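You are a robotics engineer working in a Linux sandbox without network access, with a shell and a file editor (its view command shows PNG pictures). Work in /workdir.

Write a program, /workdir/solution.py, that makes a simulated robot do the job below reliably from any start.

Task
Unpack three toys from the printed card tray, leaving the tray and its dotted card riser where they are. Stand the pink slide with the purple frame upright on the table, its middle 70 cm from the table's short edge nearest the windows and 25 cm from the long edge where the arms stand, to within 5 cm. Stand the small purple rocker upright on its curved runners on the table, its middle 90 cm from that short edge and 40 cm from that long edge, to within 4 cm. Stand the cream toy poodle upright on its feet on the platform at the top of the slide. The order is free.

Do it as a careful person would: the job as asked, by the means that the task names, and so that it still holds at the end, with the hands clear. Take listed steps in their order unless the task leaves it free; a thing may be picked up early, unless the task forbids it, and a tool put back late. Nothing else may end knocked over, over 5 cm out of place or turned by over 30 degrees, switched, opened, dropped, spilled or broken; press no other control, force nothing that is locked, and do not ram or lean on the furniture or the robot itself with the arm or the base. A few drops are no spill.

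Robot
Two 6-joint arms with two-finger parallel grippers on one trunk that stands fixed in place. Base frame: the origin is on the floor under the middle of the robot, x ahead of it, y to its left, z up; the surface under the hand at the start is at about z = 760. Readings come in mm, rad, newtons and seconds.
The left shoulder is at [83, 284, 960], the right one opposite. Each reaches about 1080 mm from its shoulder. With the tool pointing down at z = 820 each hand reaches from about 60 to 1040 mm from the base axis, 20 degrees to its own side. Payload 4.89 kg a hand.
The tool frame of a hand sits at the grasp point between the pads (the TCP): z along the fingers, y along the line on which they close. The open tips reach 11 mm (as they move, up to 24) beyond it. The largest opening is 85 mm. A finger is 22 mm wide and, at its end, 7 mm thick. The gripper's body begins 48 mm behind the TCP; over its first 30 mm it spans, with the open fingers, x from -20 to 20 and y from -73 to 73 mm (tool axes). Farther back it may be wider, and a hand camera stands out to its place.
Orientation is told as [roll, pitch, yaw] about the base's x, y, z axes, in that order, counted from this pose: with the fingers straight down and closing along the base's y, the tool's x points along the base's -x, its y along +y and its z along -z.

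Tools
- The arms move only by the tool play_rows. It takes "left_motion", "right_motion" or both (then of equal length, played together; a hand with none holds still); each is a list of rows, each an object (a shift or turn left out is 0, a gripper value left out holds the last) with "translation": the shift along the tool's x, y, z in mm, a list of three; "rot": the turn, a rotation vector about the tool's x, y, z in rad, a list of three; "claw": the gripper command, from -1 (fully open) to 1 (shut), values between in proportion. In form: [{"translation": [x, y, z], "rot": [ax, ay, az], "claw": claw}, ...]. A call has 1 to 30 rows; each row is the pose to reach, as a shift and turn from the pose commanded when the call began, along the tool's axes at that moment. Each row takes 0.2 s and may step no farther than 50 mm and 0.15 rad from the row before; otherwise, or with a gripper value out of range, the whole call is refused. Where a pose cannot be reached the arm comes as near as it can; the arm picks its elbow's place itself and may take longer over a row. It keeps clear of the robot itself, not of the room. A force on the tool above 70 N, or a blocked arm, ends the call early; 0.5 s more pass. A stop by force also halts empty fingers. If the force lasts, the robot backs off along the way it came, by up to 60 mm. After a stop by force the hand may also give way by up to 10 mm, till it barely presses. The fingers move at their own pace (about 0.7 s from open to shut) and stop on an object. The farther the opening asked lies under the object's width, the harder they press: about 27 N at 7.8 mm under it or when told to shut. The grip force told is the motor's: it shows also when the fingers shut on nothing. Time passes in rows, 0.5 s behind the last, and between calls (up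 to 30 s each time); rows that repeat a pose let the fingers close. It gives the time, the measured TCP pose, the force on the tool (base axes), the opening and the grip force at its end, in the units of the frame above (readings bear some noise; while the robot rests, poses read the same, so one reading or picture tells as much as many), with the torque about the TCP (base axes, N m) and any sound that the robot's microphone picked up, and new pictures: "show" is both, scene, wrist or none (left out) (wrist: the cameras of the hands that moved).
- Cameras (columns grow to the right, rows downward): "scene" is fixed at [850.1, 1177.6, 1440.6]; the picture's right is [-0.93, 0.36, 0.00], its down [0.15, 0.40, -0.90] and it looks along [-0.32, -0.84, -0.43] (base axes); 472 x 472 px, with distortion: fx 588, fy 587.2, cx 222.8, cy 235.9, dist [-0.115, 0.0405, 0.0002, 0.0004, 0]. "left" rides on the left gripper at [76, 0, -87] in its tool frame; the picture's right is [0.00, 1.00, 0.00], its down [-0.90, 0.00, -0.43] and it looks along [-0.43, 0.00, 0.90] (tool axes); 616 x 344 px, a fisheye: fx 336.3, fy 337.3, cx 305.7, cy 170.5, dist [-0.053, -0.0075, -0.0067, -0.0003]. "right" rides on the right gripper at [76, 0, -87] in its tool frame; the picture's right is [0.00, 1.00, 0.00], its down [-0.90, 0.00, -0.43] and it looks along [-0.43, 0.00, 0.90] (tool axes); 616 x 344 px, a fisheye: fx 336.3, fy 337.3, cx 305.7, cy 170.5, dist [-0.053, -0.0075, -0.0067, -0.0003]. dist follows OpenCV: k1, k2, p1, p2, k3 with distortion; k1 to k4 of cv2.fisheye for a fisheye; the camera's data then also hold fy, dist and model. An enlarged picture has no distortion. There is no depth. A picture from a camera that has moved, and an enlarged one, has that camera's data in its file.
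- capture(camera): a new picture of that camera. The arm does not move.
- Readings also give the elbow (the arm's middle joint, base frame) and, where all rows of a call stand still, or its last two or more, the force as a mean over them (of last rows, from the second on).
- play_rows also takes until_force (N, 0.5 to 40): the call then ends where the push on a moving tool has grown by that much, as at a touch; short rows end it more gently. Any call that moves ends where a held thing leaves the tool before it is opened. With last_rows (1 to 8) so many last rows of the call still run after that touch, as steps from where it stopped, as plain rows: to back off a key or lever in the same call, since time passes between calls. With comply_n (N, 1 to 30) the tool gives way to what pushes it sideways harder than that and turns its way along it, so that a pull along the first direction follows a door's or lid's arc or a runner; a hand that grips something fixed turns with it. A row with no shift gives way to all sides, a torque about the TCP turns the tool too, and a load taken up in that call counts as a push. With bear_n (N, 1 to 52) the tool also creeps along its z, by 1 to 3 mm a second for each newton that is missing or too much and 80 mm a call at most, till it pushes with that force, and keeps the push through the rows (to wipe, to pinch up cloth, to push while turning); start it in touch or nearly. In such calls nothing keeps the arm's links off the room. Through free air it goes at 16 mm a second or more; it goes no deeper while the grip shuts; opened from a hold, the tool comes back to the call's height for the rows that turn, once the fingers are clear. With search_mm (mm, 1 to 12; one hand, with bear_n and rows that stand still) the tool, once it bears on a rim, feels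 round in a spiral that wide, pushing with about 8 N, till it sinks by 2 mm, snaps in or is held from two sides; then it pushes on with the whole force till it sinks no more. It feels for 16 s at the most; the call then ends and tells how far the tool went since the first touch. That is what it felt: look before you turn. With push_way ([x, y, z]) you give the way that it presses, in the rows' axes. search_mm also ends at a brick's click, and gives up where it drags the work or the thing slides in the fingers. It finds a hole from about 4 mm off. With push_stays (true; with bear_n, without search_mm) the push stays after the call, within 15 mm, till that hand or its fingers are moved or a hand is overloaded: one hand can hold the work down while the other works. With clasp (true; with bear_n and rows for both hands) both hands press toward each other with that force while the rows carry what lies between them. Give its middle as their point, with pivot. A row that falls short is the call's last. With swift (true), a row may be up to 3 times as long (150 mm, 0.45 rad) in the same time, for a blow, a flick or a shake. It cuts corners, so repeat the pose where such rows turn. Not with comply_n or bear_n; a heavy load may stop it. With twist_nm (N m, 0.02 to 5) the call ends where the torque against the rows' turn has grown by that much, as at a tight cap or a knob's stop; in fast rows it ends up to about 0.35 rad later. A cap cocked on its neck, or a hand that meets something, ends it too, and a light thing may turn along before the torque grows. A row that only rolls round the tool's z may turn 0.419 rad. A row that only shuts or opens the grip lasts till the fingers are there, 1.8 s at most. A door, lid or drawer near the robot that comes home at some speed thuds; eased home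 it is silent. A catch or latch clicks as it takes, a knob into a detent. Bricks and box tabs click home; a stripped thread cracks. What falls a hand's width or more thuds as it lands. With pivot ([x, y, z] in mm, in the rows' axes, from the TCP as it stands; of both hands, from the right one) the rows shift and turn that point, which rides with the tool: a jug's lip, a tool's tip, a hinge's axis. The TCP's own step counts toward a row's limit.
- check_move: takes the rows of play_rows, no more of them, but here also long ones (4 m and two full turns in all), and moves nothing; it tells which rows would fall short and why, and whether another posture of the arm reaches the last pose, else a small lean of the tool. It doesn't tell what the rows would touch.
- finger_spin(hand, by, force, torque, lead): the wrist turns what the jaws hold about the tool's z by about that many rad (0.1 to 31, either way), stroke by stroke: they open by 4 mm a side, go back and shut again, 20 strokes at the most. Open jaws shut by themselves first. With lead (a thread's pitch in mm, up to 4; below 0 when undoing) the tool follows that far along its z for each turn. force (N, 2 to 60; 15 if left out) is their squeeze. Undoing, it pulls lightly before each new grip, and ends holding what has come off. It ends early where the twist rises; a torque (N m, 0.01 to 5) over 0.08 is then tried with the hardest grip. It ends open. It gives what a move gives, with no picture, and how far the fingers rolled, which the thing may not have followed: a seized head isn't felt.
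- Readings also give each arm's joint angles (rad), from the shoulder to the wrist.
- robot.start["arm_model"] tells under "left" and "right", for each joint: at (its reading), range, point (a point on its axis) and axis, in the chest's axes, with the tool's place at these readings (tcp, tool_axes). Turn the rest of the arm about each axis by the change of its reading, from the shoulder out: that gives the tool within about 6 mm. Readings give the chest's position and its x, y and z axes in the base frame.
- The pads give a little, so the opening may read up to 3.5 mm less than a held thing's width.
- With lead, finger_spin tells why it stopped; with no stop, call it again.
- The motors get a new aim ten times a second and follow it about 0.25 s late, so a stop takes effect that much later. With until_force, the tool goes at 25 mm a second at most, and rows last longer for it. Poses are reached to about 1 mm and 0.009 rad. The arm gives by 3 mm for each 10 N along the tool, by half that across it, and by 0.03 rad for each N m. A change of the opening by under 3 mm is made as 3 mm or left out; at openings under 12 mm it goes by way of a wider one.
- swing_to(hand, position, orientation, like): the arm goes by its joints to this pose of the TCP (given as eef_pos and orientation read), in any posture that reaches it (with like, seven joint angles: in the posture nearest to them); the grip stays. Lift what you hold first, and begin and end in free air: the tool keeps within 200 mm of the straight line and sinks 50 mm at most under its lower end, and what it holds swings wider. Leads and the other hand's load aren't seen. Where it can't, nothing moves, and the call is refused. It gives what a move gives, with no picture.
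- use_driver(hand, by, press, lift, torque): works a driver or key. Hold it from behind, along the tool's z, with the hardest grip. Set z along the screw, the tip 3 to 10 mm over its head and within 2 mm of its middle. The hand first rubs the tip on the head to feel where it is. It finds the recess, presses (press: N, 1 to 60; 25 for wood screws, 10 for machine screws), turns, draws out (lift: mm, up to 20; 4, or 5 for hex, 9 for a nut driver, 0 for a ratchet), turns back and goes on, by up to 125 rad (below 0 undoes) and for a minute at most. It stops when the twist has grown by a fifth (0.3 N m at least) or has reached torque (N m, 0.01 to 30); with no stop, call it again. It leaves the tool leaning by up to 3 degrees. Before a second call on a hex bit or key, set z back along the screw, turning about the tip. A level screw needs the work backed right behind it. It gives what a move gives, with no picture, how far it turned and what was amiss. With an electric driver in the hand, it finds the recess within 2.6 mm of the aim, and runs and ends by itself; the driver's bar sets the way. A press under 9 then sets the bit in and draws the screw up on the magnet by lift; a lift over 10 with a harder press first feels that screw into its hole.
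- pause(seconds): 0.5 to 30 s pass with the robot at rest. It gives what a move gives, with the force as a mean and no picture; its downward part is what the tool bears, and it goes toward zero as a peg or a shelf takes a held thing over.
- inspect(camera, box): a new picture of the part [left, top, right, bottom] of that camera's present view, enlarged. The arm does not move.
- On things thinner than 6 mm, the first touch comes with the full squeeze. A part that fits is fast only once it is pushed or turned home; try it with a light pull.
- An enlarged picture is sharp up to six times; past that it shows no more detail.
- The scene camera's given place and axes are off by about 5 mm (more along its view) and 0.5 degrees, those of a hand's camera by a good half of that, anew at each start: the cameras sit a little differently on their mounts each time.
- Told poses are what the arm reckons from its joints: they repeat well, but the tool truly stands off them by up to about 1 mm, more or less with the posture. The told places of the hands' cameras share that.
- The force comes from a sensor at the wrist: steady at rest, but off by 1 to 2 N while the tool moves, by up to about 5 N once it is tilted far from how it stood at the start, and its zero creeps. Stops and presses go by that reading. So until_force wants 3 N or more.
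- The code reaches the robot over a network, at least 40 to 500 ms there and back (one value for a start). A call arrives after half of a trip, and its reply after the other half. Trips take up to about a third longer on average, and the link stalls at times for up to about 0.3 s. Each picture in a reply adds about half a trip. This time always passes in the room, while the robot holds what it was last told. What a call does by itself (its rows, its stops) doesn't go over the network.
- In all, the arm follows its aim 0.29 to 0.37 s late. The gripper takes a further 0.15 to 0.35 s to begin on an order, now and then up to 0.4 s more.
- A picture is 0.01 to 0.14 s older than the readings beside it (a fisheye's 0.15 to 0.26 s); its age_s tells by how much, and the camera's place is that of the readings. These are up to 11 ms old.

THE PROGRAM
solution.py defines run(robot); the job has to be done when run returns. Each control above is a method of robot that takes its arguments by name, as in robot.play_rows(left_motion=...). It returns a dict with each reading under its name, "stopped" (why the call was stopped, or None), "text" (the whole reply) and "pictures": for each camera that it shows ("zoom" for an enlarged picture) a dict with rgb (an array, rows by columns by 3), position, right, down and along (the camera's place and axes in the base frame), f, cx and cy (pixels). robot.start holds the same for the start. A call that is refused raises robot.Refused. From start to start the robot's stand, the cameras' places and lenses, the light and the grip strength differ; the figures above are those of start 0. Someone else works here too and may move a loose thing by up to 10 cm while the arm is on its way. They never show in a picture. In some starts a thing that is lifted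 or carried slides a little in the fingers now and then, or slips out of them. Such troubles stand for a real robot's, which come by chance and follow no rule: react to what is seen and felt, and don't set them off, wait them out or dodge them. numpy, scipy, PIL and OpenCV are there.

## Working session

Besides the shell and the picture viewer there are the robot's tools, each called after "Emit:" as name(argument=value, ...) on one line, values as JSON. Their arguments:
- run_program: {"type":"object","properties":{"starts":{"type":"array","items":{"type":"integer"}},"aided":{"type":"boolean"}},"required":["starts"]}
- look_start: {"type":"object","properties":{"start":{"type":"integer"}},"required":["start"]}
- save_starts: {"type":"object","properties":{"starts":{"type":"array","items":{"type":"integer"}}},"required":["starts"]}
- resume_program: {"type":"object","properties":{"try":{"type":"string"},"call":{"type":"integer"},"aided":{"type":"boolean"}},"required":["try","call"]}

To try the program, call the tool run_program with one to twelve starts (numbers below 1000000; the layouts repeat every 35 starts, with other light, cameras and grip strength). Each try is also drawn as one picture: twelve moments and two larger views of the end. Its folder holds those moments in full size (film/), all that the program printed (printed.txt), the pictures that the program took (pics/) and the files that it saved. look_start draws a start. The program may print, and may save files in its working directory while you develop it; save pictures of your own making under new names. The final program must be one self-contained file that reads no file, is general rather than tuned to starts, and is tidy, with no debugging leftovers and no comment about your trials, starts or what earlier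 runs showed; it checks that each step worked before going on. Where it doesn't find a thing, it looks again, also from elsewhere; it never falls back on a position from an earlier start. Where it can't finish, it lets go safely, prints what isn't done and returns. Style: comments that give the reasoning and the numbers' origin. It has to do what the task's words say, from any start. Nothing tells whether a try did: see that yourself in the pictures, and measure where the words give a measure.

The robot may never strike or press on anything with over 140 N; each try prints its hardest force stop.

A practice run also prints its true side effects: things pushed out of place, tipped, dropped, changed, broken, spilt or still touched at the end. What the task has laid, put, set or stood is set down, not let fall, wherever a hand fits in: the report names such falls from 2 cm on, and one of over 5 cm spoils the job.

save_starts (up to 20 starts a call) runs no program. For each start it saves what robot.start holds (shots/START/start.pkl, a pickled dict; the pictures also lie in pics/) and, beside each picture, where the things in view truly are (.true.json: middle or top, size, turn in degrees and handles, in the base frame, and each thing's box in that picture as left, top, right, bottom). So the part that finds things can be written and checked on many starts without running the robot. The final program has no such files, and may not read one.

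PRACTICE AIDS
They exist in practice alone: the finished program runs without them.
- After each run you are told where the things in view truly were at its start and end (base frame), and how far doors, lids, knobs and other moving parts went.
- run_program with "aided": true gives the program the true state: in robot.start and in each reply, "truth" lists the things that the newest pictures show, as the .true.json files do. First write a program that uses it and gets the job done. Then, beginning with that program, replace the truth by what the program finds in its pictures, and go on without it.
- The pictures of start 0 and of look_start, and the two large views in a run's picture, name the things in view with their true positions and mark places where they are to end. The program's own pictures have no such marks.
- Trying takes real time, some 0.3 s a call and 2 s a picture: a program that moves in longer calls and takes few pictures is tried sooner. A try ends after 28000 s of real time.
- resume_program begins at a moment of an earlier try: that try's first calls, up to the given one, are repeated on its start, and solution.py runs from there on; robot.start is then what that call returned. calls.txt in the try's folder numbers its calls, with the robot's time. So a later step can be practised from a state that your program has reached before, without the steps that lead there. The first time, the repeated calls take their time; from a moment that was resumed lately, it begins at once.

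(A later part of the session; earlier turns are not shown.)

Emit:
run_program(starts=[712,713,714,715,716,717,718,719,720,721,722,723])

```text
start 712: the program ran to its end; ended at 487 s after 258 calls; force stops 0; side effects: none; picture: runs/050_start712/film.png
truly, at the start (base frame, mm): toy rocker middle [310.0, 70.0, 809.0], turned 72.0 degrees; marble table centre top [730.0, 60.0, 760.0], turned 90.0 degrees; toy slide middle [438.0, 98.0, 794.0], turned 72.0 degrees; marble table window end top [650.0, -480.0, 760.0], turned 90.0 degrees; toy poodle middle [328.0, 136.0, 811.0], turned -80.0 degrees; slide platform top [440.0, 161.0, 794.0], turned 72.0 degrees; tray front flap middle [563.0, 169.0, 771.0], turned to 14.0 degrees (shut 0.0, open 85.0); cut plastic tie middle [561.0, 321.0, 765.0], turned 90.0 degrees; blue dress doll left leg middle [747.0, -442.0, 784.0], turned to 37.0 degrees (shut 0.0, open 90.0); blue dress doll head middle [673.0, -450.0, 774.0], turned to 0.9 degrees (shut 0.0, open 50.0); blue dress doll left arm middle [709.0, -434.0, 769.0], turned to -18.9 degrees (shut 0.0, open 170.0); cut plastic tie middle [468.0, 297.0, 765.0], turned 90.0 degrees; cut plastic tie middle [479.0, 324.0, 765.0], turned 90.0 degrees; tray front tab middle [623.0, 402.0, 774.0], turned to 38.0 degrees (shut 0.0, open 85.0); blue dress doll left hair lock end middle [713.0, -430.0, 763.0], turned to -0.0 degrees (shut 0.0, open 130.0); blue dress doll middle [710.0, -450.0, 773.0], turned 90.0 degrees
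truly, at the end (base frame, mm): toy rocker middle [696.0, -52.0, 783.0], turned 60.0 degrees; marble table centre top [730.0, 60.0, 760.0], turned 90.0 degrees; toy slide middle [545.0, -254.0, 829.0], turned 45.0 degrees; marble table window end top [650.0, -480.0, 760.0], turned 90.0 degrees; toy poodle middle [588.0, -210.0, 865.0], turned -136.0 degrees; slide platform top [588.0, -211.0, 847.0], turned 45.0 degrees; blue dress doll head middle [673.0, -450.0, 774.0], turned to 0.9 degrees (shut 0.0, open 50.0); blue dress doll left arm middle [709.0, -434.0, 769.0], turned to -18.9 degrees (shut 0.0, open 170.0); blue dress doll left hair lock middle [693.0, -436.0, 762.0], turned to 0.0 degrees (shut 0.0, open 80.0); blue dress doll left hair lock end middle [713.0, -430.0, 763.0], turned to -0.0 degrees (shut 0.0, open 130.0); blue dress doll left leg middle [747.0, -442.0, 784.0], turned to 37.0 degrees (shut 0.0, open 90.0); blue dress doll middle [710.0, -450.0, 773.0], turned 90.0 degrees; blue dress doll right leg middle [746.0, -458.0, 785.0], turned to 39.0 degrees (shut 0.0, open 90.0); blue dress doll right arm middle [709.0, -466.0, 769.0], turned to -18.7 degrees (shut 0.0, open 170.0); blue dress doll right hair lock middle [693.0, -470.0, 762.0], turned to -0.0 degrees (shut 0.0, open 80.0); blue dress doll right hair lock end middle [715.0, -484.0, 763.0], turned to 0.0 degrees (shut 0.0, open 130.0)
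truly, parts that move: tray front flap turns from 0 (shut) to 85 (open) degrees: 14 at the start, 14 to 14 on the way, 14 at the end; blue dress doll left leg turns from 0 (shut) to 90 (open) degrees: 37 at the start, 37 to 37 on the way, 37 at the end; blue dress doll head turns from 0 (shut) to 50 (open) degrees: 0.9 at the start, 0.9 to 0.9 on the way, 0.9 at the end; blue dress doll left arm turns from 0 (shut) to 170 (open) degrees: -18.9 at the start, -18.9 to -18.9 on the way, -18.9 at the end; tray front tab turns from 0 (shut) to 85 (open) degrees: 38 at the start, 38 to 38 on the way, 38 at the end; blue dress doll left hair lock end turns from 0 (shut) to 130 (open) degrees: -0 at the start, -0 to -0 on the way, -0 at the end; blue dress doll left hair lock turns from 0 (shut) to 80 (open) degrees: 0 at the start, 0 to 0 on the way, 0 at the end; blue dress doll right leg turns from 0 (shut) to 90 (open) degrees: 39 at the start, 39 to 39 on the way, 39 at the end
All three toys stand where they should.

start 713: the program ran to its end; ended at 486 s after 262 calls; force stops 0; side effects: none; picture: runs/050_start713/film.png
truly, at the start (base frame, mm): toy rocker middle [360.0, 120.0, 809.0], turned 72.0 degrees; marble table centre top [780.0, 110.0, 760.0], turned 90.0 degrees; toy slide middle [488.0, 148.0, 794.0], turned 72.0 degrees; marble table window end top [700.0, -430.0, 760.0], turned 90.0 degrees; toy poodle middle [378.0, 186.0, 811.0], turned -80.0 degrees; slide platform top [490.0, 211.0, 794.0], turned 72.0 degrees; tray side flap middle [550.0, 500.0, 792.0], turned to 41.0 degrees (shut 0.0, open 85.0); tray front tab middle [673.0, 452.0, 774.0], turned to 38.0 degrees (shut 0.0, open 85.0); cut plastic tie middle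 [543.0, 440.0, 765.0], turned 90.0 degrees; cut plastic tie middle [523.0, 409.0, 765.0], turned 90.0 degrees; tray corner tab middle [414.0, 524.0, 817.0], turned to 30.0 degrees (shut 0.0, open 85.0); cut plastic tie middle [529.0, 374.0, 765.0], turned 90.0 degrees; cut plastic tie middle [518.0, 347.0, 765.0], turned 90.0 degrees; cut plastic tie middle [449.0, 420.0, 765.0], turned 90.0 degrees; big doll head middle [846.0, 372.0, 775.0], turned to -0.0 degrees (shut 0.0, open 50.0); tray front flap middle [613.0, 219.0, 771.0], turned to 14.0 degrees (shut 0.0, open 85.0)
truly, at the end (base frame, mm): toy rocker middle [739.0, 3.0, 783.0], turned 30.0 degrees; marble table centre top [780.0, 110.0, 760.0], turned 90.0 degrees; toy slide middle [591.0, -202.0, 829.0], turned 45.0 degrees; marble table window end top [700.0, -430.0, 760.0], turned 90.0 degrees; toy poodle middle [635.0, -158.0, 865.0], turned -134.0 degrees; slide platform top [634.0, -159.0, 847.0], turned 45.0 degrees; blue dress doll head middle [723.0, -400.0, 774.0], turned to 0.9 degrees (shut 0.0, open 50.0); blue dress doll left arm middle [759.0, -384.0, 769.0], turned to -18.9 degrees (shut 0.0, open 170.0); blue dress doll left hair lock middle [743.0, -386.0, 762.0], turned to 0.0 degrees (shut 0.0, open 80.0); blue dress doll left hair lock end middle [763.0, -380.0, 763.0], turned to -0.0 degrees (shut 0.0, open 130.0); blue dress doll middle [760.0, -400.0, 773.0], turned 90.0 degrees; blue dress doll left leg middle [797.0, -392.0, 784.0], turned to 37.0 degrees (shut 0.0, open 90.0); blue dress doll right leg middle [796.0, -408.0, 785.0], turned to 39.0 degrees (shut 0.0, open 90.0); blue dress doll right arm middle [759.0, -416.0, 769.0], turned to -18.7 degrees (shut 0.0, open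 170.0); blue dress doll right hair lock middle [743.0, -420.0, 762.0], turned to -0.0 degrees (shut 0.0, open 80.0); blue dress doll right hair lock end middle [765.0, -434.0, 763.0], turned to 0.0 degrees (shut 0.0, open 130.0)
truly, parts that move: tray side flap turns from 0 (shut) to 85 (open) degrees: 41 at the start, 41 to 41.1 on the way, 41.1 at the end; tray front tab turns from 0 (shut) to 85 (open) degrees: 38 at the start, 38 to 38 on the way, 38 at the end; tray corner tab turns from 0 (shut) to 85 (open) degrees: 30 at the start, 30 to 30 on the way, 30 at the end; big doll head turns from 0 (shut) to 50 (open) degrees: -0 at the start, -0 to -0 on the way, -0 at the end; tray front flap turns from 0 (shut) to 85 (open) degrees: 14 at the start, 14 to 14 on the way, 14 at the end; blue dress doll head turns from 0 (shut) to 50 (open) degrees: 0.9 at the start, 0.9 to 0.9 on the way, 0.9 at the end; blue dress doll right hair lock end turns from 0 (shut) to 130 (open) degrees: 0 at the start, 0 to 0 on the way, 0 at the end; blue dress doll right hair lock turns from 0 (shut) to 80 (open) degrees: -0 at the start, -0 to -0 on the way, -0 at the end
All three toys stand where they should.

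start 714: the program ran to its end; ended at 506 s after 263 calls; force stops 0; side effects: none; picture: runs/050_start714/film.png
truly, at the start (base frame, mm): toy rocker middle [310.0, 120.0, 809.0], turned 72.0 degrees; marble table centre top [730.0, 110.0, 760.0], turned 90.0 degrees; toy slide middle [438.0, 148.0, 794.0], turned 72.0 degrees; marble table window end top [650.0, -430.0, 760.0], turned 90.0 degrees; toy poodle middle [328.0, 186.0, 811.0], turned -80.0 degrees; slide platform top [440.0, 211.0, 794.0], turned 72.0 degrees; tray front tab middle [623.0, 452.0, 774.0], turned to 38.0 degrees (shut 0.0, open 85.0); cut plastic tie middle [561.0, 371.0, 765.0], turned 90.0 degrees; tray side flap middle [500.0, 500.0, 792.0], turned to 41.0 degrees (shut 0.0, open 85.0); cut plastic tie middle [493.0, 440.0, 765.0], turned 90.0 degrees; cut plastic tie middle [479.0, 374.0, 765.0], turned 90.0 degrees; cut plastic tie middle [473.0, 409.0, 765.0], turned 90.0 degrees; cut plastic tie middle [468.0, 347.0, 765.0], turned 90.0 degrees; big doll head middle [796.0, 372.0, 775.0], turned to -0.0 degrees (shut 0.0, open 50.0); tray front flap middle [563.0, 219.0, 771.0], turned to 14.0 degrees (shut 0.0, open 85.0); cut plastic tie middle [399.0, 420.0, 765.0], turned 90.0 degrees
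truly, at the end (base frame, mm): toy rocker middle [702.0, -3.0, 783.0], turned 15.0 degrees; marble table centre top [730.0, 110.0, 760.0], turned 90.0 degrees; toy slide middle [548.0, -206.0, 829.0], turned 46.0 degrees; marble table window end top [650.0, -430.0, 760.0], turned 90.0 degrees; toy poodle middle [592.0, -162.0, 865.0], turned -135.0 degrees; slide platform top [590.0, -163.0, 847.0], turned 46.0 degrees; blue dress doll head middle [673.0, -400.0, 774.0], turned to 0.9 degrees (shut 0.0, open 50.0); blue dress doll left arm middle [709.0, -384.0, 769.0], turned to -18.9 degrees (shut 0.0, open 170.0); blue dress doll left hair lock middle [693.0, -386.0, 762.0], turned to 0.0 degrees (shut 0.0, open 80.0); blue dress doll left hair lock end middle [713.0, -380.0, 763.0], turned to -0.0 degrees (shut 0.0, open 130.0); blue dress doll left leg middle [747.0, -392.0, 784.0], turned to 37.0 degrees (shut 0.0, open 90.0); blue dress doll middle [710.0, -400.0, 773.0], turned 90.0 degrees; blue dress doll right leg middle [746.0, -408.0, 785.0], turned to 39.0 degrees (shut 0.0, open 90.0); blue dress doll right arm middle [709.0, -416.0, 769.0], turned to -18.7 degrees (shut 0.0, open 170.0); blue dress doll right hair lock middle [693.0, -420.0, 762.0], turned to -0.0 degrees (shut 0.0, open 80.0); blue dress doll right hair lock end middle [715.0, -434.0, 763.0], turned to 0.0 degrees (shut 0.0, open 130.0)
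truly, parts that move: tray front tab turns from 0 (shut) to 85 (open) degrees: 38 at the start, 38 to 38 on the way, 38 at the end; tray side flap turns from 0 (shut) to 85 (open) degrees: 41 at the start, 41 to 41 on the way, 41 at the end; big doll head turns from 0 (shut) to 50 (open) degrees: -0 at the start, -0 to -0 on the way, -0 at the end; tray front flap turns from 0 (shut) to 85 (open) degrees: 14 at the start, 14 to 14 on the way, 14 at the end; blue dress doll head turns from 0 (shut) to 50 (open) degrees: 0.9 at the start, 0.9 to 0.9 on the way, 0.9 at the end; blue dress doll left arm turns from 0 (shut) to 170 (open) degrees: -18.9 at the start, -18.9 to -18.9 on the way, -18.9 at the end; blue dress doll left hair lock turns from 0 (shut) to 80 (open) degrees: 0 at the start, 0 to 0 on the way, 0 at the end; blue dress doll left hair lock end turns from 0 (shut) to 130 (open) degrees: -0 at the start, -0 to -0 on the way, -0 at the end
All three toys stand where they should.

start 715: the program ran to its end; ended at 475 s after 260 calls; force stops 0; side effects: none; picture: runs/050_start715/film.png
truly, at the start (base frame, mm): toy rocker middle [260.0, 120.0, 809.0], turned 72.0 degrees; marble table centre top [680.0, 110.0, 760.0], turned 90.0 degrees; toy slide middle [388.0, 148.0, 794.0], turned 72.0 degrees; marble table window end top [600.0, -430.0, 760.0], turned 90.0 degrees; toy poodle middle [278.0, 186.0, 811.0], turned -80.0 degrees; slide platform top [390.0, 211.0, 794.0], turned 72.0 degrees; tray front tab middle [573.0, 452.0, 774.0], turned to 38.0 degrees (shut 0.0, open 85.0); tray side flap middle [450.0, 500.0, 792.0], turned to 41.0 degrees (shut 0.0, open 85.0); cut plastic tie middle [443.0, 440.0, 765.0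], turned 90.0 degrees; big doll head middle [746.0, 372.0, 775.0], turned to -0.0 degrees (shut 0.0, open 50.0); cut plastic tie middle [423.0, 409.0, 765.0], turned 90.0 degrees; cut plastic tie middle [429.0, 374.0, 765.0], turned 90.0 degrees; big doll left arm middle [814.0, 420.0, 773.0], turned to -2.0 degrees (shut 0.0, open 170.0); cut plastic tie middle [418.0, 347.0, 765.0], turned 90.0 degrees; big doll middle [817.0, 393.0, 775.0], turned 103.0 degrees; tray corner tab middle [314.0, 524.0, 817.0], turned to 30.0 degrees (shut 0.0, open 85.0)
truly, at the end (base frame, mm): toy rocker middle [640.0, 2.0, 783.0], turned 60.0 degrees; marble table centre top [680.0, 110.0, 760.0], turned 90.0 degrees; toy slide middle [491.0, -201.0, 829.0], turned 45.0 degrees; marble table window end top [600.0, -430.0, 760.0], turned 90.0 degrees; toy poodle middle [534.0, -155.0, 865.0], turned -129.0 degrees; slide platform top [534.0, -158.0, 847.0], turned 45.0 degrees; blue dress doll head middle [623.0, -400.0, 774.0], turned to 0.9 degrees (shut 0.0, open 50.0); blue dress doll left arm middle [659.0, -384.0, 769.0], turned to -18.9 degrees (shut 0.0, open 170.0); blue dress doll left hair lock middle [643.0, -386.0, 762.0], turned to 0.0 degrees (shut 0.0, open 80.0); blue dress doll left hair lock end middle [663.0, -380.0, 763.0], turned to -0.0 degrees (shut 0.0, open 130.0); blue dress doll left leg middle [697.0, -392.0, 784.0], turned to 37.0 degrees (shut 0.0, open 90.0); blue dress doll middle [660.0, -400.0, 773.0], turned 90.0 degrees; blue dress doll right leg middle [696.0, -408.0, 785.0], turned to 39.0 degrees (shut 0.0, open 90.0); blue dress doll right arm middle [659.0, -416.0, 769.0], turned to -18.7 degrees (shut 0.0, open 170.0); blue dress doll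 right hair lock middle [643.0, -420.0, 762.0], turned to -0.0 degrees (shut 0.0, open 80.0); blue dress doll right hair lock end middle [665.0, -434.0, 763.0], turned to 0.0 degrees (shut 0.0, open 130.0)
truly, parts that move: tray front tab turns from 0 (shut) to 85 (open) degrees: 38 at the start, 38 to 38 on the way, 38 at the end; tray side flap turns from 0 (shut) to 85 (open) degrees: 41 at the start, 41 to 41.1 on the way, 41.1 at the end; big doll head turns from 0 (shut) to 50 (open) degrees: -0 at the start, -0 to -0 on the way, -0 at the end; big doll left arm turns from 0 (shut) to 170 (open) degrees: -2 at the start, -2 to -2 on the way, -2 at the end; tray corner tab turns from 0 (shut) to 85 (open) degrees: 30 at the start, 30 to 30 on the way, 30 at the end; blue dress doll head turns from 0 (shut) to 50 (open) degrees: 0.9 at the start, 0.9 to 0.9 on the way, 0.9 at the end; blue dress doll left arm turns from 0 (shut) to 170 (open) degrees: -18.9 at the start, -18.9 to -18.9 on the way, -18.9 at the end; blue dress doll left hair lock turns from 0 (shut) to 80 (open) degrees: 0 at the start, 0 to 0 on the way, 0 at the end
All three toys stand where they should.

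start 716: the program ran to its end; ended at 644 s after 292 calls; force stops 0; side effects: none; picture: runs/050_start716/film.png
truly, at the start (base frame, mm): toy rocker middle [260.0, 70.0, 809.0], turned 72.0 degrees; marble table centre top [680.0, 60.0, 760.0], turned 90.0 degrees; toy slide middle [388.0, 98.0, 794.0], turned 72.0 degrees; marble table window end top [600.0, -480.0, 760.0], turned 90.0 degrees; toy poodle middle [278.0, 137.0, 811.0], turned -80.0 degrees; slide platform top [390.0, 161.0, 794.0], turned 72.0 degrees; tray front tab middle [573.0, 402.0, 774.0], turned to 38.0 degrees (shut 0.0, open 85.0); tray front flap middle [513.0, 169.0, 771.0], turned to 14.0 degrees (shut 0.0, open 85.0); big doll head middle [746.0, 323.0, 775.0], turned to -0.0 degrees (shut 0.0, open 50.0); red dress doll head middle [873.0, 221.0, 870.0], turned to 0.3 degrees (shut 0.0, open 50.0); cut plastic tie middle [429.0, 325.0, 765.0], turned 90.0 degrees; cut plastic tie middle [418.0, 297.0, 765.0], turned 90.0 degrees; tray side flap middle [450.0, 451.0, 792.0], turned to 41.0 degrees (shut 0.0, open 85.0); cut plastic tie middle [423.0, 360.0, 765.0], turned 90.0 degrees; cut plastic tie middle [443.0, 390.0, 765.0], turned 90.0 degrees; red dress doll right arm middle [894.0, 207.0, 876.0], turned to 45.5 degrees (shut 0.0, open 170.0)
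truly, at the end (base frame, mm): toy rocker middle [645.0, -51.0, 783.0], turned 60.0 degrees; marble table centre top [680.0, 60.0, 760.0], turned 90.0 degrees; toy slide middle [495.0, -253.0, 829.0], turned 60.0 degrees; marble table window end top [600.0, -480.0, 760.0], turned 90.0 degrees; toy poodle middle [527.0, -199.0, 865.0], turned -121.0 degrees; slide platform top [525.0, -201.0, 847.0], turned 60.0 degrees; blue dress doll head middle [623.0, -450.0, 774.0], turned to 0.9 degrees (shut 0.0, open 50.0); blue dress doll left arm middle [659.0, -434.0, 769.0], turned to -18.9 degrees (shut 0.0, open 170.0); blue dress doll left hair lock middle [643.0, -436.0, 762.0], turned to 0.0 degrees (shut 0.0, open 80.0); blue dress doll left hair lock end middle [663.0, -430.0, 763.0], turned to -0.0 degrees (shut 0.0, open 130.0); blue dress doll middle [660.0, -450.0, 773.0], turned 90.0 degrees; blue dress doll left leg middle [697.0, -442.0, 784.0], turned to 37.0 degrees (shut 0.0, open 90.0); blue dress doll right leg middle [697.0, -458.0, 785.0], turned to 39.0 degrees (shut 0.0, open 90.0); blue dress doll right arm middle [659.0, -466.0, 769.0], turned to -18.7 degrees (shut 0.0, open 170.0); blue dress doll right hair lock middle [643.0, -470.0, 762.0], turned to -0.0 degrees (shut 0.0, open 80.0); blue dress doll right hair lock end middle [665.0, -483.0, 763.0], turned to 0.0 degrees (shut 0.0, open 130.0)
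truly, parts that move: tray front tab turns from 0 (shut) to 85 (open) degrees: 38 at the start, 38 to 38 on the way, 38 at the end; tray front flap turns from 0 (shut) to 85 (open) degrees: 14 at the start, 14 to 14 on the way, 14 at the end; big doll head turns from 0 (shut) to 50 (open) degrees: -0 at the start, -0 to -0 on the way, -0 at the end; red dress doll head turns from 0 (shut) to 50 (open) degrees: 0.3 at the start, 0.3 to 0.3 on the way, 0.3 at the end; tray side flap turns from 0 (shut) to 85 (open) degrees: 41 at the start, 41 to 41.1 on the way, 41.1 at the end; red dress doll right arm turns from 0 (shut) to 170 (open) degrees: 45.5 at the start, 45.5 to 45.5 on the way, 45.5 at the end; blue dress doll head turns from 0 (shut) to 50 (open) degrees: 0.9 at the start, 0.9 to 0.9 on the way, 0.9 at the end; blue dress doll right leg turns from 0 (shut) to 90 (open) degrees: 39 at the start, 39 to 39 on the way, 39 at the end
All three toys stand where they should.

start 717: the program ran to its end; ended at 460 s after 258 calls; force stops 0; side effects: none; picture: runs/050_start717/film.png
truly, at the start (base frame, mm): toy rocker middle [310.0, 70.0, 809.0], turned 72.0 degrees; marble table centre top [730.0, 60.0, 760.0], turned 90.0 degrees; toy slide middle [438.0, 98.0, 794.0], turned 72.0 degrees; marble table window end top [650.0, -480.0, 760.0], turned 90.0 degrees; toy poodle middle [328.0, 136.0, 811.0], turned -80.0 degrees; slide platform top [440.0, 161.0, 794.0], turned 72.0 degrees; tray front tab middle [623.0, 402.0, 774.0], turned to 38.0 degrees (shut 0.0, open 85.0); cut plastic tie middle [561.0, 321.0, 765.0], turned 90.0 degrees; big doll head middle [796.0, 322.0, 775.0], turned to -0.0 degrees (shut 0.0, open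 50.0); tray side flap middle [500.0, 450.0, 792.0], turned to 41.0 degrees (shut 0.0, open 85.0); cut plastic tie middle [493.0, 390.0, 765.0], turned 90.0 degrees; tray front flap middle [563.0, 169.0, 771.0], turned to 14.0 degrees (shut 0.0, open 85.0); cut plastic tie middle [479.0, 324.0, 765.0], turned 90.0 degrees; cut plastic tie middle [473.0, 359.0, 765.0], turned 90.0 degrees; cut plastic tie middle [468.0, 297.0, 765.0], turned 90.0 degrees; red dress doll head middle [923.0, 220.0, 870.0], turned to 0.3 degrees (shut 0.0, open 50.0)
truly, at the end (base frame, mm): toy rocker middle [691.0, -46.0, 783.0], turned 61.0 degrees; marble table centre top [730.0, 60.0, 760.0], turned 90.0 degrees; toy slide middle [542.0, -250.0, 829.0], turned 45.0 degrees; marble table window end top [650.0, -480.0, 760.0], turned 90.0 degrees; toy poodle middle [586.0, -206.0, 865.0], turned -137.0 degrees; slide platform top [585.0, -208.0, 847.0], turned 45.0 degrees; blue dress doll head middle [673.0, -450.0, 774.0], turned to 0.9 degrees (shut 0.0, open 50.0); blue dress doll left arm middle [709.0, -434.0, 769.0], turned to -18.9 degrees (shut 0.0, open 170.0); blue dress doll left hair lock middle [693.0, -436.0, 762.0], turned to 0.0 degrees (shut 0.0, open 80.0); blue dress doll left hair lock end middle [713.0, -430.0, 763.0], turned to -0.0 degrees (shut 0.0, open 130.0); blue dress doll left leg middle [747.0, -442.0, 784.0], turned to 37.0 degrees (shut 0.0, open 90.0); blue dress doll middle [710.0, -450.0, 773.0], turned 90.0 degrees; blue dress doll right leg middle [746.0, -458.0, 785.0], turned to 39.0 degrees (shut 0.0, open 90.0); blue dress doll right arm middle [709.0, -466.0, 769.0], turned to -18.7 degrees (shut 0.0, open 170.0); blue dress doll right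 hair lock middle [693.0, -470.0, 762.0], turned to -0.0 degrees (shut 0.0, open 80.0); blue dress doll right hair lock end middle [715.0, -484.0, 763.0], turned to 0.0 degrees (shut 0.0, open 130.0)
truly, parts that move: tray front tab turns from 0 (shut) to 85 (open) degrees: 38 at the start, 38 to 38 on the way, 38 at the end; big doll head turns from 0 (shut) to 50 (open) degrees: -0 at the start, -0 to -0 on the way, -0 at the end; tray side flap turns from 0 (shut) to 85 (open) degrees: 41 at the start, 41 to 41 on the way, 41 at the end; tray front flap turns from 0 (shut) to 85 (open) degrees: 14 at the start, 14 to 14 on the way, 14 at the end; red dress doll head turns from 0 (shut) to 50 (open) degrees: 0.3 at the start, 0.3 to 0.3 on the way, 0.3 at the end; blue dress doll head turns from 0 (shut) to 50 (open) degrees: 0.9 at the start, 0.9 to 0.9 on the way, 0.9 at the end; blue dress doll left arm turns from 0 (shut) to 170 (open) degrees: -18.9 at the start, -18.9 to -18.9 on the way, -18.9 at the end; blue dress doll left hair lock turns from 0 (shut) to 80 (open) degrees: 0 at the start, 0 to 0 on the way, 0 at the end
All three toys stand where they should.

start 718: the program ran to its end; ended at 602 s after 322 calls; force stops 0; side effects: none; picture: runs/050_start718/film.png
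truly, at the start (base frame, mm): toy rocker middle [360.0, 120.0, 809.0], turned 72.0 degrees; marble table centre top [780.0, 110.0, 760.0], turned 90.0 degrees; toy slide middle [488.0, 148.0, 794.0], turned 72.0 degrees; marble table window end top [700.0, -430.0, 760.0], turned 90.0 degrees; toy poodle middle [378.0, 186.0, 811.0], turned -80.0 degrees; slide platform top [490.0, 211.0, 794.0], turned 72.0 degrees; tray side flap middle [550.0, 500.0, 792.0], turned to 41.0 degrees (shut 0.0, open 85.0); tray front tab middle [673.0, 452.0, 774.0], turned to 38.0 degrees (shut 0.0, open 85.0); cut plastic tie middle [543.0, 440.0, 765.0], turned 90.0 degrees; cut plastic tie middle [523.0, 409.0, 765.0], turned 90.0 degrees; cut plastic tie middle [529.0, 374.0, 765.0], turned 90.0 degrees; cut plastic tie middle [518.0, 347.0, 765.0], turned 90.0 degrees; tray corner tab middle [414.0, 524.0, 817.0], turned to 30.0 degrees (shut 0.0, open 85.0); cut plastic tie middle [449.0, 420.0, 765.0], turned 90.0 degrees; tray front flap middle [613.0, 219.0, 771.0], turned to 14.0 degrees (shut 0.0, open 85.0); big doll head middle [846.0, 372.0, 775.0], turned to -0.0 degrees (shut 0.0, open 50.0)
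truly, at the end (base frame, mm): toy rocker middle [745.0, -1.0, 783.0], turned 30.0 degrees; marble table centre top [780.0, 110.0, 760.0], turned 90.0 degrees; toy slide middle [589.0, -200.0, 829.0], turned -46.0 degrees; marble table window end top [700.0, -430.0, 760.0], turned 90.0 degrees; toy poodle middle [632.0, -245.0, 865.0], turned -44.0 degrees; slide platform top [632.0, -243.0, 847.0], turned -46.0 degrees; blue dress doll head middle [723.0, -400.0, 774.0], turned to 0.9 degrees (shut 0.0, open 50.0); blue dress doll left arm middle [759.0, -384.0, 769.0], turned to -18.9 degrees (shut 0.0, open 170.0); blue dress doll left hair lock middle [743.0, -386.0, 762.0], turned to 0.0 degrees (shut 0.0, open 80.0); blue dress doll middle [760.0, -400.0, 773.0], turned 90.0 degrees; blue dress doll left leg middle [797.0, -392.0, 784.0], turned to 37.0 degrees (shut 0.0, open 90.0); blue dress doll left hair lock end middle [763.0, -380.0, 763.0], turned to -0.0 degrees (shut 0.0, open 130.0); blue dress doll right leg middle [796.0, -408.0, 785.0], turned to 39.0 degrees (shut 0.0, open 90.0); blue dress doll right arm middle [759.0, -416.0, 769.0], turned to -18.7 degrees (shut 0.0, open 170.0); blue dress doll right hair lock middle [743.0, -420.0, 762.0], turned to -0.0 degrees (shut 0.0, open 80.0); blue dress doll right hair lock end middle [765.0, -434.0, 763.0], turned to 0.0 degrees (shut 0.0, open 130.0)
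truly, parts that move: tray side flap turns from 0 (shut) to 85 (open) degrees: 41 at the start, 41 to 41.1 on the way, 41.1 at the end; tray front tab turns from 0 (shut) to 85 (open) degrees: 38 at the start, 38 to 38 on the way, 38 at the end; tray corner tab turns from 0 (shut) to 85 (open) degrees: 30 at the start, 30 to 30 on the way, 30 at the end; tray front flap turns from 0 (shut) to 85 (open) degrees: 14 at the start, 14 to 14 on the way, 14 at the end; big doll head turns from 0 (shut) to 50 (open) degrees: -0 at the start, -0 to -0 on the way, -0 at the end; blue dress doll head turns from 0 (shut) to 50 (open) degrees: 0.9 at the start, 0.9 to 0.9 on the way, 0.9 at the end; blue dress doll right hair lock end turns from 0 (shut) to 130 (open) degrees: 0 at the start, 0 to 0 on the way, 0 at the end; blue dress doll right hair lock turns from 0 (shut) to 80 (open) degrees: -0 at the start, -0 to -0 on the way, -0 at the end
All three toys stand where they should.

start 719: the program ran to its end; ended at 481 s after 260 calls; force stops 0; side effects: none; picture: runs/050_start719/film.png
truly, at the start (base frame, mm): toy rocker middle [310.0, 120.0, 809.0], turned 72.0 degrees; marble table centre top [730.0, 110.0, 760.0], turned 90.0 degrees; toy slide middle [438.0, 148.0, 794.0], turned 72.0 degrees; marble table window end top [650.0, -430.0, 760.0], turned 90.0 degrees; toy poodle middle [328.0, 186.0, 811.0], turned -80.0 degrees; slide platform top [440.0, 211.0, 794.0], turned 72.0 degrees; tray front flap middle [563.0, 219.0, 771.0], turned to 14.0 degrees (shut 0.0, open 85.0); cut plastic tie middle [468.0, 347.0, 765.0], turned 90.0 degrees; cut plastic tie middle [479.0, 374.0, 765.0], turned 90.0 degrees; cut plastic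 tie middle [473.0, 409.0, 765.0], turned 90.0 degrees; printed card tray middle [427.0, 253.0, 808.0], turned 72.0 degrees; tray side flap middle [500.0, 500.0, 792.0], turned to 41.0 degrees (shut 0.0, open 85.0); cut plastic tie middle [493.0, 440.0, 765.0], turned 90.0 degrees; tray front tab middle [623.0, 452.0, 774.0], turned to 38.0 degrees (shut 0.0, open 85.0); cut plastic tie middle [399.0, 420.0, 765.0], turned 90.0 degrees; tray corner tab middle [364.0, 524.0, 817.0], turned to 30.0 degrees (shut 0.0, open 85.0)
truly, at the end (base frame, mm): toy rocker middle [704.0, -1.0, 783.0], turned 15.0 degrees; marble table centre top [730.0, 110.0, 760.0], turned 90.0 degrees; toy slide middle [549.0, -203.0, 829.0], turned 44.0 degrees; marble table window end top [650.0, -430.0, 760.0], turned 90.0 degrees; toy poodle middle [593.0, -161.0, 865.0], turned -136.0 degrees; slide platform top [593.0, -161.0, 847.0], turned 44.0 degrees; blue dress doll head middle [673.0, -400.0, 774.0], turned to 0.9 degrees (shut 0.0, open 50.0); blue dress doll left arm middle [709.0, -384.0, 769.0], turned to -18.9 degrees (shut 0.0, open 170.0); blue dress doll left hair lock middle [693.0, -386.0, 762.0], turned to 0.0 degrees (shut 0.0, open 80.0); blue dress doll left hair lock end middle [713.0, -380.0, 763.0], turned to -0.0 degrees (shut 0.0, open 130.0); blue dress doll left leg middle [747.0, -392.0, 784.0], turned to 37.0 degrees (shut 0.0, open 90.0); blue dress doll middle [710.0, -400.0, 773.0], turned 90.0 degrees; blue dress doll right leg middle [746.0, -408.0, 785.0], turned to 39.0 degrees (shut 0.0, open 90.0); blue dress doll right arm middle [709.0, -416.0, 769.0], turned to -18.7 degrees (shut 0.0, open 170.0); blue dress doll right hair lock middle [693.0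, -420.0, 762.0], turned to -0.0 degrees (shut 0.0, open 80.0); blue dress doll right hair lock end middle [715.0, -434.0, 763.0], turned to 0.0 degrees (shut 0.0, open 130.0)
truly, parts that move: tray front flap turns from 0 (shut) to 85 (open) degrees: 14 at the start, 14 to 14 on the way, 14 at the end; tray side flap turns from 0 (shut) to 85 (open) degrees: 41 at the start, 41 to 41.1 on the way, 41.1 at the end; tray front tab turns from 0 (shut) to 85 (open) degrees: 38 at the start, 38 to 38 on the way, 38 at the end; tray corner tab turns from 0 (shut) to 85 (open) degrees: 30 at the start, 30 to 30 on the way, 30 at the end; blue dress doll right hair lock end turns from 0 (shut) to 130 (open) degrees: 0 at the start, 0 to 0 on the way, 0 at the end; blue dress doll head turns from 0 (shut) to 50 (open) degrees: 0.9 at the start, 0.9 to 0.9 on the way, 0.9 at the end; blue dress doll right arm turns from 0 (shut) to 170 (open) degrees: -18.7 at the start, -18.7 to -18.7 on the way, -18.7 at the end; blue dress doll right leg turns from 0 (shut) to 90 (open) degrees: 39 at the start, 39 to 39 on the way, 39 at the end
All three toys stand where they should.

start 720: the program ran to its end; ended at 477 s after 257 calls; force stops 0; side effects: none; picture: runs/050_start720/film.png
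truly, at the start (base frame, mm): toy rocker middle [260.0, 70.0, 809.0], turned 72.0 degrees; marble table centre top [680.0, 60.0, 760.0], turned 90.0 degrees; toy slide middle [388.0, 98.0, 794.0], turned 72.0 degrees; marble table window end top [600.0, -480.0, 760.0], turned 90.0 degrees; toy poodle middle [278.0, 136.0, 811.0], turned -80.0 degrees; slide platform top [390.0, 161.0, 794.0], turned 72.0 degrees; cut plastic tie middle [511.0, 321.0, 765.0], turned 90.0 degrees; tray front tab middle [573.0, 402.0, 774.0], turned to 38.0 degrees (shut 0.0, open 85.0); tray front flap middle [513.0, 169.0, 771.0], turned to 14.0 degrees (shut 0.0, open 85.0); cut plastic tie middle [429.0, 324.0, 765.0], turned 90.0 degrees; cut plastic tie middle [418.0, 297.0, 765.0], turned 90.0 degrees; tray side flap middle [450.0, 450.0, 792.0], turned to 41.0 degrees (shut 0.0, open 85.0); big doll head middle [746.0, 322.0, 775.0], turned to -0.0 degrees (shut 0.0, open 50.0); cut plastic tie middle [423.0, 359.0, 765.0], turned 90.0 degrees; cut plastic tie middle [443.0, 390.0, 765.0], turned 90.0 degrees; red dress doll head middle [873.0, 220.0, 870.0], turned to 0.3 degrees (shut 0.0, open 50.0)
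truly, at the end (base frame, mm): toy rocker middle [649.0, -52.0, 783.0], turned 60.0 degrees; marble table centre top [680.0, 60.0, 760.0], turned 90.0 degrees; toy slide middle [497.0, -255.0, 829.0], turned 59.0 degrees; marble table window end top [600.0, -480.0, 760.0], turned 90.0 degrees; toy poodle middle [531.0, -197.0, 865.0], turned -119.0 degrees; slide platform top [528.0, -203.0, 847.0], turned 59.0 degrees; blue dress doll head middle [623.0, -450.0, 774.0], turned to 0.9 degrees (shut 0.0, open 50.0); blue dress doll left arm middle [659.0, -434.0, 769.0], turned to -18.9 degrees (shut 0.0, open 170.0); blue dress doll left hair lock middle [643.0, -436.0, 762.0], turned to 0.0 degrees (shut 0.0, open 80.0); blue dress doll left hair lock end middle [663.0, -430.0, 763.0], turned to -0.0 degrees (shut 0.0, open 130.0); blue dress doll left leg middle [697.0, -442.0, 784.0], turned to 37.0 degrees (shut 0.0, open 90.0); blue dress doll middle [660.0, -450.0, 773.0], turned 90.0 degrees; blue dress doll right leg middle [696.0, -458.0, 785.0], turned to 39.0 degrees (shut 0.0, open 90.0); blue dress doll right arm middle [659.0, -466.0, 769.0], turned to -18.7 degrees (shut 0.0, open 170.0); blue dress doll right hair lock middle [643.0, -470.0, 762.0], turned to -0.0 degrees (shut 0.0, open 80.0); blue dress doll right hair lock end middle [665.0, -484.0, 763.0], turned to 0.0 degrees (shut 0.0, open 130.0)
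truly, parts that move: tray front tab turns from 0 (shut) to 85 (open) degrees: 38 at the start, 38 to 38 on the way, 38 at the end; tray front flap turns from 0 (shut) to 85 (open) degrees: 14 at the start, 14 to 14 on the way, 14 at the end; tray side flap turns from 0 (shut) to 85 (open) degrees: 41 at the start, 41 to 41.2 on the way, 41.2 at the end; big doll head turns from 0 (shut) to 50 (open) degrees: -0 at the start, -0 to -0 on the way, -0 at the end; red dress doll head turns from 0 (shut) to 50 (open) degrees: 0.3 at the start, 0.3 to 0.3 on the way, 0.3 at the end; blue dress doll head turns from 0 (shut) to 50 (open) degrees: 0.9 at the start, 0.9 to 0.9 on the way, 0.9 at the end; blue dress doll left arm turns from 0 (shut) to 170 (open) degrees: -18.9 at the start, -18.9 to -18.9 on the way, -18.9 at the end; blue dress doll left hair lock turns from 0 (shut) to 80 (open) degrees: 0 at the start, 0 to 0 on the way, 0 at the end
All three toys stand where they should.

start 721: the program ran to its end; ended at 547 s after 257 calls; force stops 0; side effects: none; picture: runs/050_start721/film.png
truly, at the start (base frame, mm): toy rocker middle [310.0, 70.0, 809.0], turned 72.0 degrees; marble table centre top [730.0, 60.0, 760.0], turned 90.0 degrees; toy slide middle [438.0, 98.0, 794.0], turned 72.0 degrees; marble table window end top [650.0, -480.0, 760.0], turned 90.0 degrees; toy poodle middle [328.0, 136.0, 811.0], turned -80.0 degrees; slide platform top [440.0, 161.0, 794.0], turned 72.0 degrees; cut plastic tie middle [561.0, 321.0, 765.0], turned 90.0 degrees; cut plastic tie middle [479.0, 324.0, 765.0], turned 90.0 degrees; tray side flap middle [500.0, 450.0, 792.0], turned to 41.0 degrees (shut 0.0, open 85.0); tray front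 tab middle [623.0, 402.0, 774.0], turned to 38.0 degrees (shut 0.0, open 85.0); cut plastic tie middle [468.0, 297.0, 765.0], turned 90.0 degrees; cut plastic tie middle [473.0, 359.0, 765.0], turned 90.0 degrees; cut plastic tie middle [493.0, 390.0, 765.0], turned 90.0 degrees; tray front flap middle [563.0, 169.0, 771.0], turned to 14.0 degrees (shut 0.0, open 85.0); cut plastic tie middle [399.0, 370.0, 765.0], turned 90.0 degrees; printed card tray middle [427.0, 203.0, 808.0], turned 72.0 degrees
truly, at the end (base frame, mm): toy rocker middle [696.0, -50.0, 783.0], turned 60.0 degrees; marble table centre top [730.0, 60.0, 760.0], turned 90.0 degrees; toy slide middle [545.0, -254.0, 829.0], turned 45.0 degrees; marble table window end top [650.0, -480.0, 760.0], turned 90.0 degrees; toy poodle middle [589.0, -210.0, 865.0], turned -136.0 degrees; slide platform top [588.0, -211.0, 847.0], turned 45.0 degrees; blue dress doll head middle [673.0, -450.0, 774.0], turned to 0.9 degrees (shut 0.0, open 50.0); blue dress doll left arm middle [709.0, -434.0, 769.0], turned to -18.9 degrees (shut 0.0, open 170.0); blue dress doll left hair lock middle [693.0, -436.0, 762.0], turned to 0.0 degrees (shut 0.0, open 80.0); blue dress doll left hair lock end middle [713.0, -430.0, 763.0], turned to -0.0 degrees (shut 0.0, open 130.0); blue dress doll left leg middle [747.0, -442.0, 784.0], turned to 37.0 degrees (shut 0.0, open 90.0); blue dress doll middle [710.0, -450.0, 773.0], turned 90.0 degrees; blue dress doll right leg middle [746.0, -458.0, 785.0], turned to 39.0 degrees (shut 0.0, open 90.0); blue dress doll right arm middle [709.0, -466.0, 769.0], turned to -18.7 degrees (shut 0.0, open 170.0); blue dress doll right hair lock middle [693.0, -470.0, 762.0], turned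 to -0.0 degrees (shut 0.0, open 80.0); blue dress doll right hair lock end middle [715.0, -484.0, 763.0], turned to 0.0 degrees (shut 0.0, open 130.0)
truly, parts that move: tray side flap turns from 0 (shut) to 85 (open) degrees: 41 at the start, 41 to 41.1 on the way, 41.1 at the end; tray front tab turns from 0 (shut) to 85 (open) degrees: 38 at the start, 38 to 38 on the way, 38 at the end; tray front flap turns from 0 (shut) to 85 (open) degrees: 14 at the start, 14 to 14 on the way, 14 at the end; blue dress doll head turns from 0 (shut) to 50 (open) degrees: 0.9 at the start, 0.9 to 0.9 on the way, 0.9 at the end; blue dress doll left arm turns from 0 (shut) to 170 (open) degrees: -18.9 at the start, -18.9 to -18.9 on the way, -18.9 at the end; blue dress doll left hair lock turns from 0 (shut) to 80 (open) degrees: 0 at the start, 0 to 0 on the way, 0 at the end; blue dress doll left hair lock end turns from 0 (shut) to 130 (open) degrees: -0 at the start, -0 to -0 on the way, -0 at the end; blue dress doll left leg turns from 0 (shut) to 90 (open) degrees: 37 at the start, 37 to 37 on the way, 37 at the end
All three toys stand where they should.

start 722: the program ran to its end; ended at 545 s after 266 calls; force stops 0; side effects: none; picture: runs/050_start722/film.png
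truly, at the start (base frame, mm): toy rocker middle [360.0, 120.0, 809.0], turned 72.0 degrees; marble table centre top [780.0, 110.0, 760.0], turned 90.0 degrees; toy slide middle [488.0, 148.0, 794.0], turned 72.0 degrees; marble table window end top [700.0, -430.0, 760.0], turned 90.0 degrees; toy poodle middle [378.0, 186.0, 811.0], turned -80.0 degrees; slide platform top [490.0, 211.0, 794.0], turned 72.0 degrees; tray side flap middle [550.0, 500.0, 792.0], turned to 41.0 degrees (shut 0.0, open 85.0); tray corner tab middle [414.0, 524.0, 817.0], turned to 30.0 degrees (shut 0.0, open 85.0); cut plastic tie middle [523.0, 409.0, 765.0], turned 90.0 degrees; cut plastic tie middle [543.0, 440.0, 765.0], turned 90.0 degrees; cut plastic tie middle [529.0, 374.0, 765.0], turned 90.0 degrees; cut plastic tie middle [518.0, 347.0, 765.0], turned 90.0 degrees; cut plastic tie middle [449.0, 420.0, 765.0], turned 90.0 degrees; tray front tab middle [673.0, 452.0, 774.0], turned to 38.0 degrees (shut 0.0, open 85.0); printed card tray middle [477.0, 253.0, 808.0], turned 72.0 degrees; tray front flap middle [613.0, 219.0, 771.0], turned to 14.0 degrees (shut 0.0, open 85.0)
truly, at the end (base frame, mm): toy rocker middle [748.0, 5.0, 783.0], turned 31.0 degrees; marble table centre top [780.0, 110.0, 760.0], turned 90.0 degrees; toy slide middle [600.0, -197.0, 829.0], turned 46.0 degrees; marble table window end top [700.0, -430.0, 760.0], turned 90.0 degrees; toy poodle middle [640.0, -150.0, 865.0], turned -112.0 degrees; slide platform top [642.0, -153.0, 847.0], turned 46.0 degrees; blue dress doll head middle [723.0, -400.0, 774.0], turned to 0.9 degrees (shut 0.0, open 50.0); blue dress doll left arm middle [759.0, -384.0, 769.0], turned to -18.9 degrees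 (shut 0.0, open 170.0); blue dress doll left hair lock middle [743.0, -386.0, 762.0], turned to 0.0 degrees (shut 0.0, open 80.0); blue dress doll left hair lock end middle [763.0, -380.0, 763.0], turned to -0.0 degrees (shut 0.0, open 130.0); blue dress doll left leg middle [797.0, -392.0, 784.0], turned to 37.0 degrees (shut 0.0, open 90.0); blue dress doll middle [760.0, -400.0, 773.0], turned 90.0 degrees; blue dress doll right leg middle [796.0, -408.0, 785.0], turned to 39.0 degrees (shut 0.0, open 90.0); blue dress doll right arm middle [759.0, -416.0, 769.0], turned to -18.7 degrees (shut 0.0, open 170.0); blue dress doll right hair lock middle [743.0, -420.0, 762.0], turned to -0.0 degrees (shut 0.0, open 80.0); blue dress doll right hair lock end middle [765.0, -434.0, 763.0], turned to 0.0 degrees (shut 0.0, open 130.0)
truly, parts that move: tray side flap turns from 0 (shut) to 85 (open) degrees: 41 at the start, 41 to 41.1 on the way, 41.1 at the end; tray corner tab turns from 0 (shut) to 85 (open) degrees: 30 at the start, 30 to 30 on the way, 30 at the end; tray front tab turns from 0 (shut) to 85 (open) degrees: 38 at the start, 38 to 38 on the way, 38 at the end; tray front flap turns from 0 (shut) to 85 (open) degrees: 14 at the start, 14 to 14 on the way, 14 at the end; blue dress doll head turns from 0 (shut) to 50 (open) degrees: 0.9 at the start, 0.9 to 0.9 on the way, 0.9 at the end; blue dress doll left hair lock turns from 0 (shut) to 80 (open) degrees: 0 at the start, 0 to 0 on the way, 0 at the end; blue dress doll left arm turns from 0 (shut) to 170 (open) degrees: -18.9 at the start, -18.9 to -18.9 on the way, -18.9 at the end; blue dress doll left hair lock end turns from 0 (shut) to 130 (open) degrees: -0 at the start, -0 to -0 on the way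, -0 at the end
All three toys stand where they should.

start 723: the program ran to its end; ended at 552 s after 318 calls; force stops 0; side effects: none; picture: runs/050_start723/film.png
truly, at the start (base frame, mm): toy rocker middle [310.0, 120.0, 809.0], turned 72.0 degrees; marble table centre top [730.0, 110.0, 760.0], turned 90.0 degrees; toy slide middle [438.0, 148.0, 794.0], turned 72.0 degrees; marble table window end top [650.0, -430.0, 760.0], turned 90.0 degrees; toy poodle middle [328.0, 186.0, 811.0], turned -80.0 degrees; slide platform top [440.0, 211.0, 794.0], turned 72.0 degrees; cut plastic tie middle [468.0, 347.0, 765.0], turned 90.0 degrees; cut plastic tie middle [479.0, 374.0, 765.0], turned 90.0 degrees; tray front flap middle [563.0, 219.0, 771.0], turned to 14.0 degrees (shut 0.0, open 85.0); cut plastic tie middle [473.0, 409.0, 765.0], turned 90.0 degrees; cut plastic tie middle [493.0, 440.0, 765.0], turned 90.0 degrees; tray front tab middle [623.0, 452.0, 774.0], turned to 38.0 degrees (shut 0.0, open 85.0); tray side flap middle [500.0, 500.0, 792.0], turned to 41.0 degrees (shut 0.0, open 85.0); printed card tray middle [427.0, 253.0, 808.0], turned 72.0 degrees; cut plastic tie middle [399.0, 420.0, 765.0], turned 90.0 degrees; tray corner tab middle [364.0, 524.0, 817.0], turned to 30.0 degrees (shut 0.0, open 85.0)
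truly, at the end (base frame, mm): toy rocker middle [698.0, 2.0, 783.0], turned 31.0 degrees; marble table centre top [730.0, 110.0, 760.0], turned 90.0 degrees; toy slide middle [545.0, -201.0, 829.0], turned 45.0 degrees; marble table window end top [650.0, -430.0, 760.0], turned 90.0 degrees; toy poodle middle [588.0, -158.0, 865.0], turned -135.0 degrees; slide platform top [588.0, -158.0, 847.0], turned 45.0 degrees; blue dress doll head middle [673.0, -400.0, 774.0], turned to 0.9 degrees (shut 0.0, open 50.0); blue dress doll left arm middle [709.0, -384.0, 769.0], turned to -18.9 degrees (shut 0.0, open 170.0); blue dress doll left hair lock middle [693.0, -386.0, 762.0], turned to 0.0 degrees (shut 0.0, open 80.0); blue dress doll left hair lock end middle [713.0, -380.0, 763.0], turned to -0.0 degrees (shut 0.0, open 130.0); blue dress doll left leg middle [747.0, -392.0, 784.0], turned to 37.0 degrees (shut 0.0, open 90.0); blue dress doll middle [710.0, -400.0, 773.0], turned 90.0 degrees; blue dress doll right leg middle [746.0, -408.0, 785.0], turned to 39.0 degrees (shut 0.0, open 90.0); blue dress doll right arm middle [709.0, -416.0, 769.0], turned to -18.7 degrees (shut 0.0, open 170.0); blue dress doll right hair lock middle [693.0, -420.0, 762.0], turned to -0.0 degrees (shut 0.0, open 80.0); blue dress doll right hair lock end middle [715.0, -434.0, 763.0], turned to 0.0 degrees (shut 0.0, open 130.0)
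truly, parts that move: tray front flap turns from 0 (shut) to 85 (open) degrees: 14 at the start, 14 to 14 on the way, 14 at the end; tray front tab turns from 0 (shut) to 85 (open) degrees: 38 at the start, 38 to 38 on the way, 38 at the end; tray side flap turns from 0 (shut) to 85 (open) degrees: 41 at the start, 41 to 41.1 on the way, 41.1 at the end; tray corner tab turns from 0 (shut) to 85 (open) degrees: 30 at the start, 30 to 30 on the way, 30 at the end; blue dress doll head turns from 0 (shut) to 50 (open) degrees: 0.9 at the start, 0.9 to 0.9 on the way, 0.9 at the end; blue dress doll left arm turns from 0 (shut) to 170 (open) degrees: -18.9 at the start, -18.9 to -18.9 on the way, -18.9 at the end; blue dress doll left hair lock turns from 0 (shut) to 80 (open) degrees: 0 at the start, 0 to 0 on the way, 0 at the end; blue dress doll left hair lock end turns from 0 (shut) to 130 (open) degrees: -0 at the start, -0 to -0 on the way, -0 at the end
All three toys stand where they should.
```

```bash
cd /workdir; cat > solution.py <<'E'
def run(robot):
    s = robot.start
    print({k: s.get(k) for k in ('clock', 'stopped', 'stops so far', 'right_eef_pos', 'right_orientation', 'right_wrist_force', 'right_width', 'right_grip_force')})
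    print(s['text'][:200], '...', s['text'][-250:])
    robot.capture(camera='right')
    robot.inspect(camera='scene', box=[240, 150, 400, 310])
E
```

```text
(no output)
```

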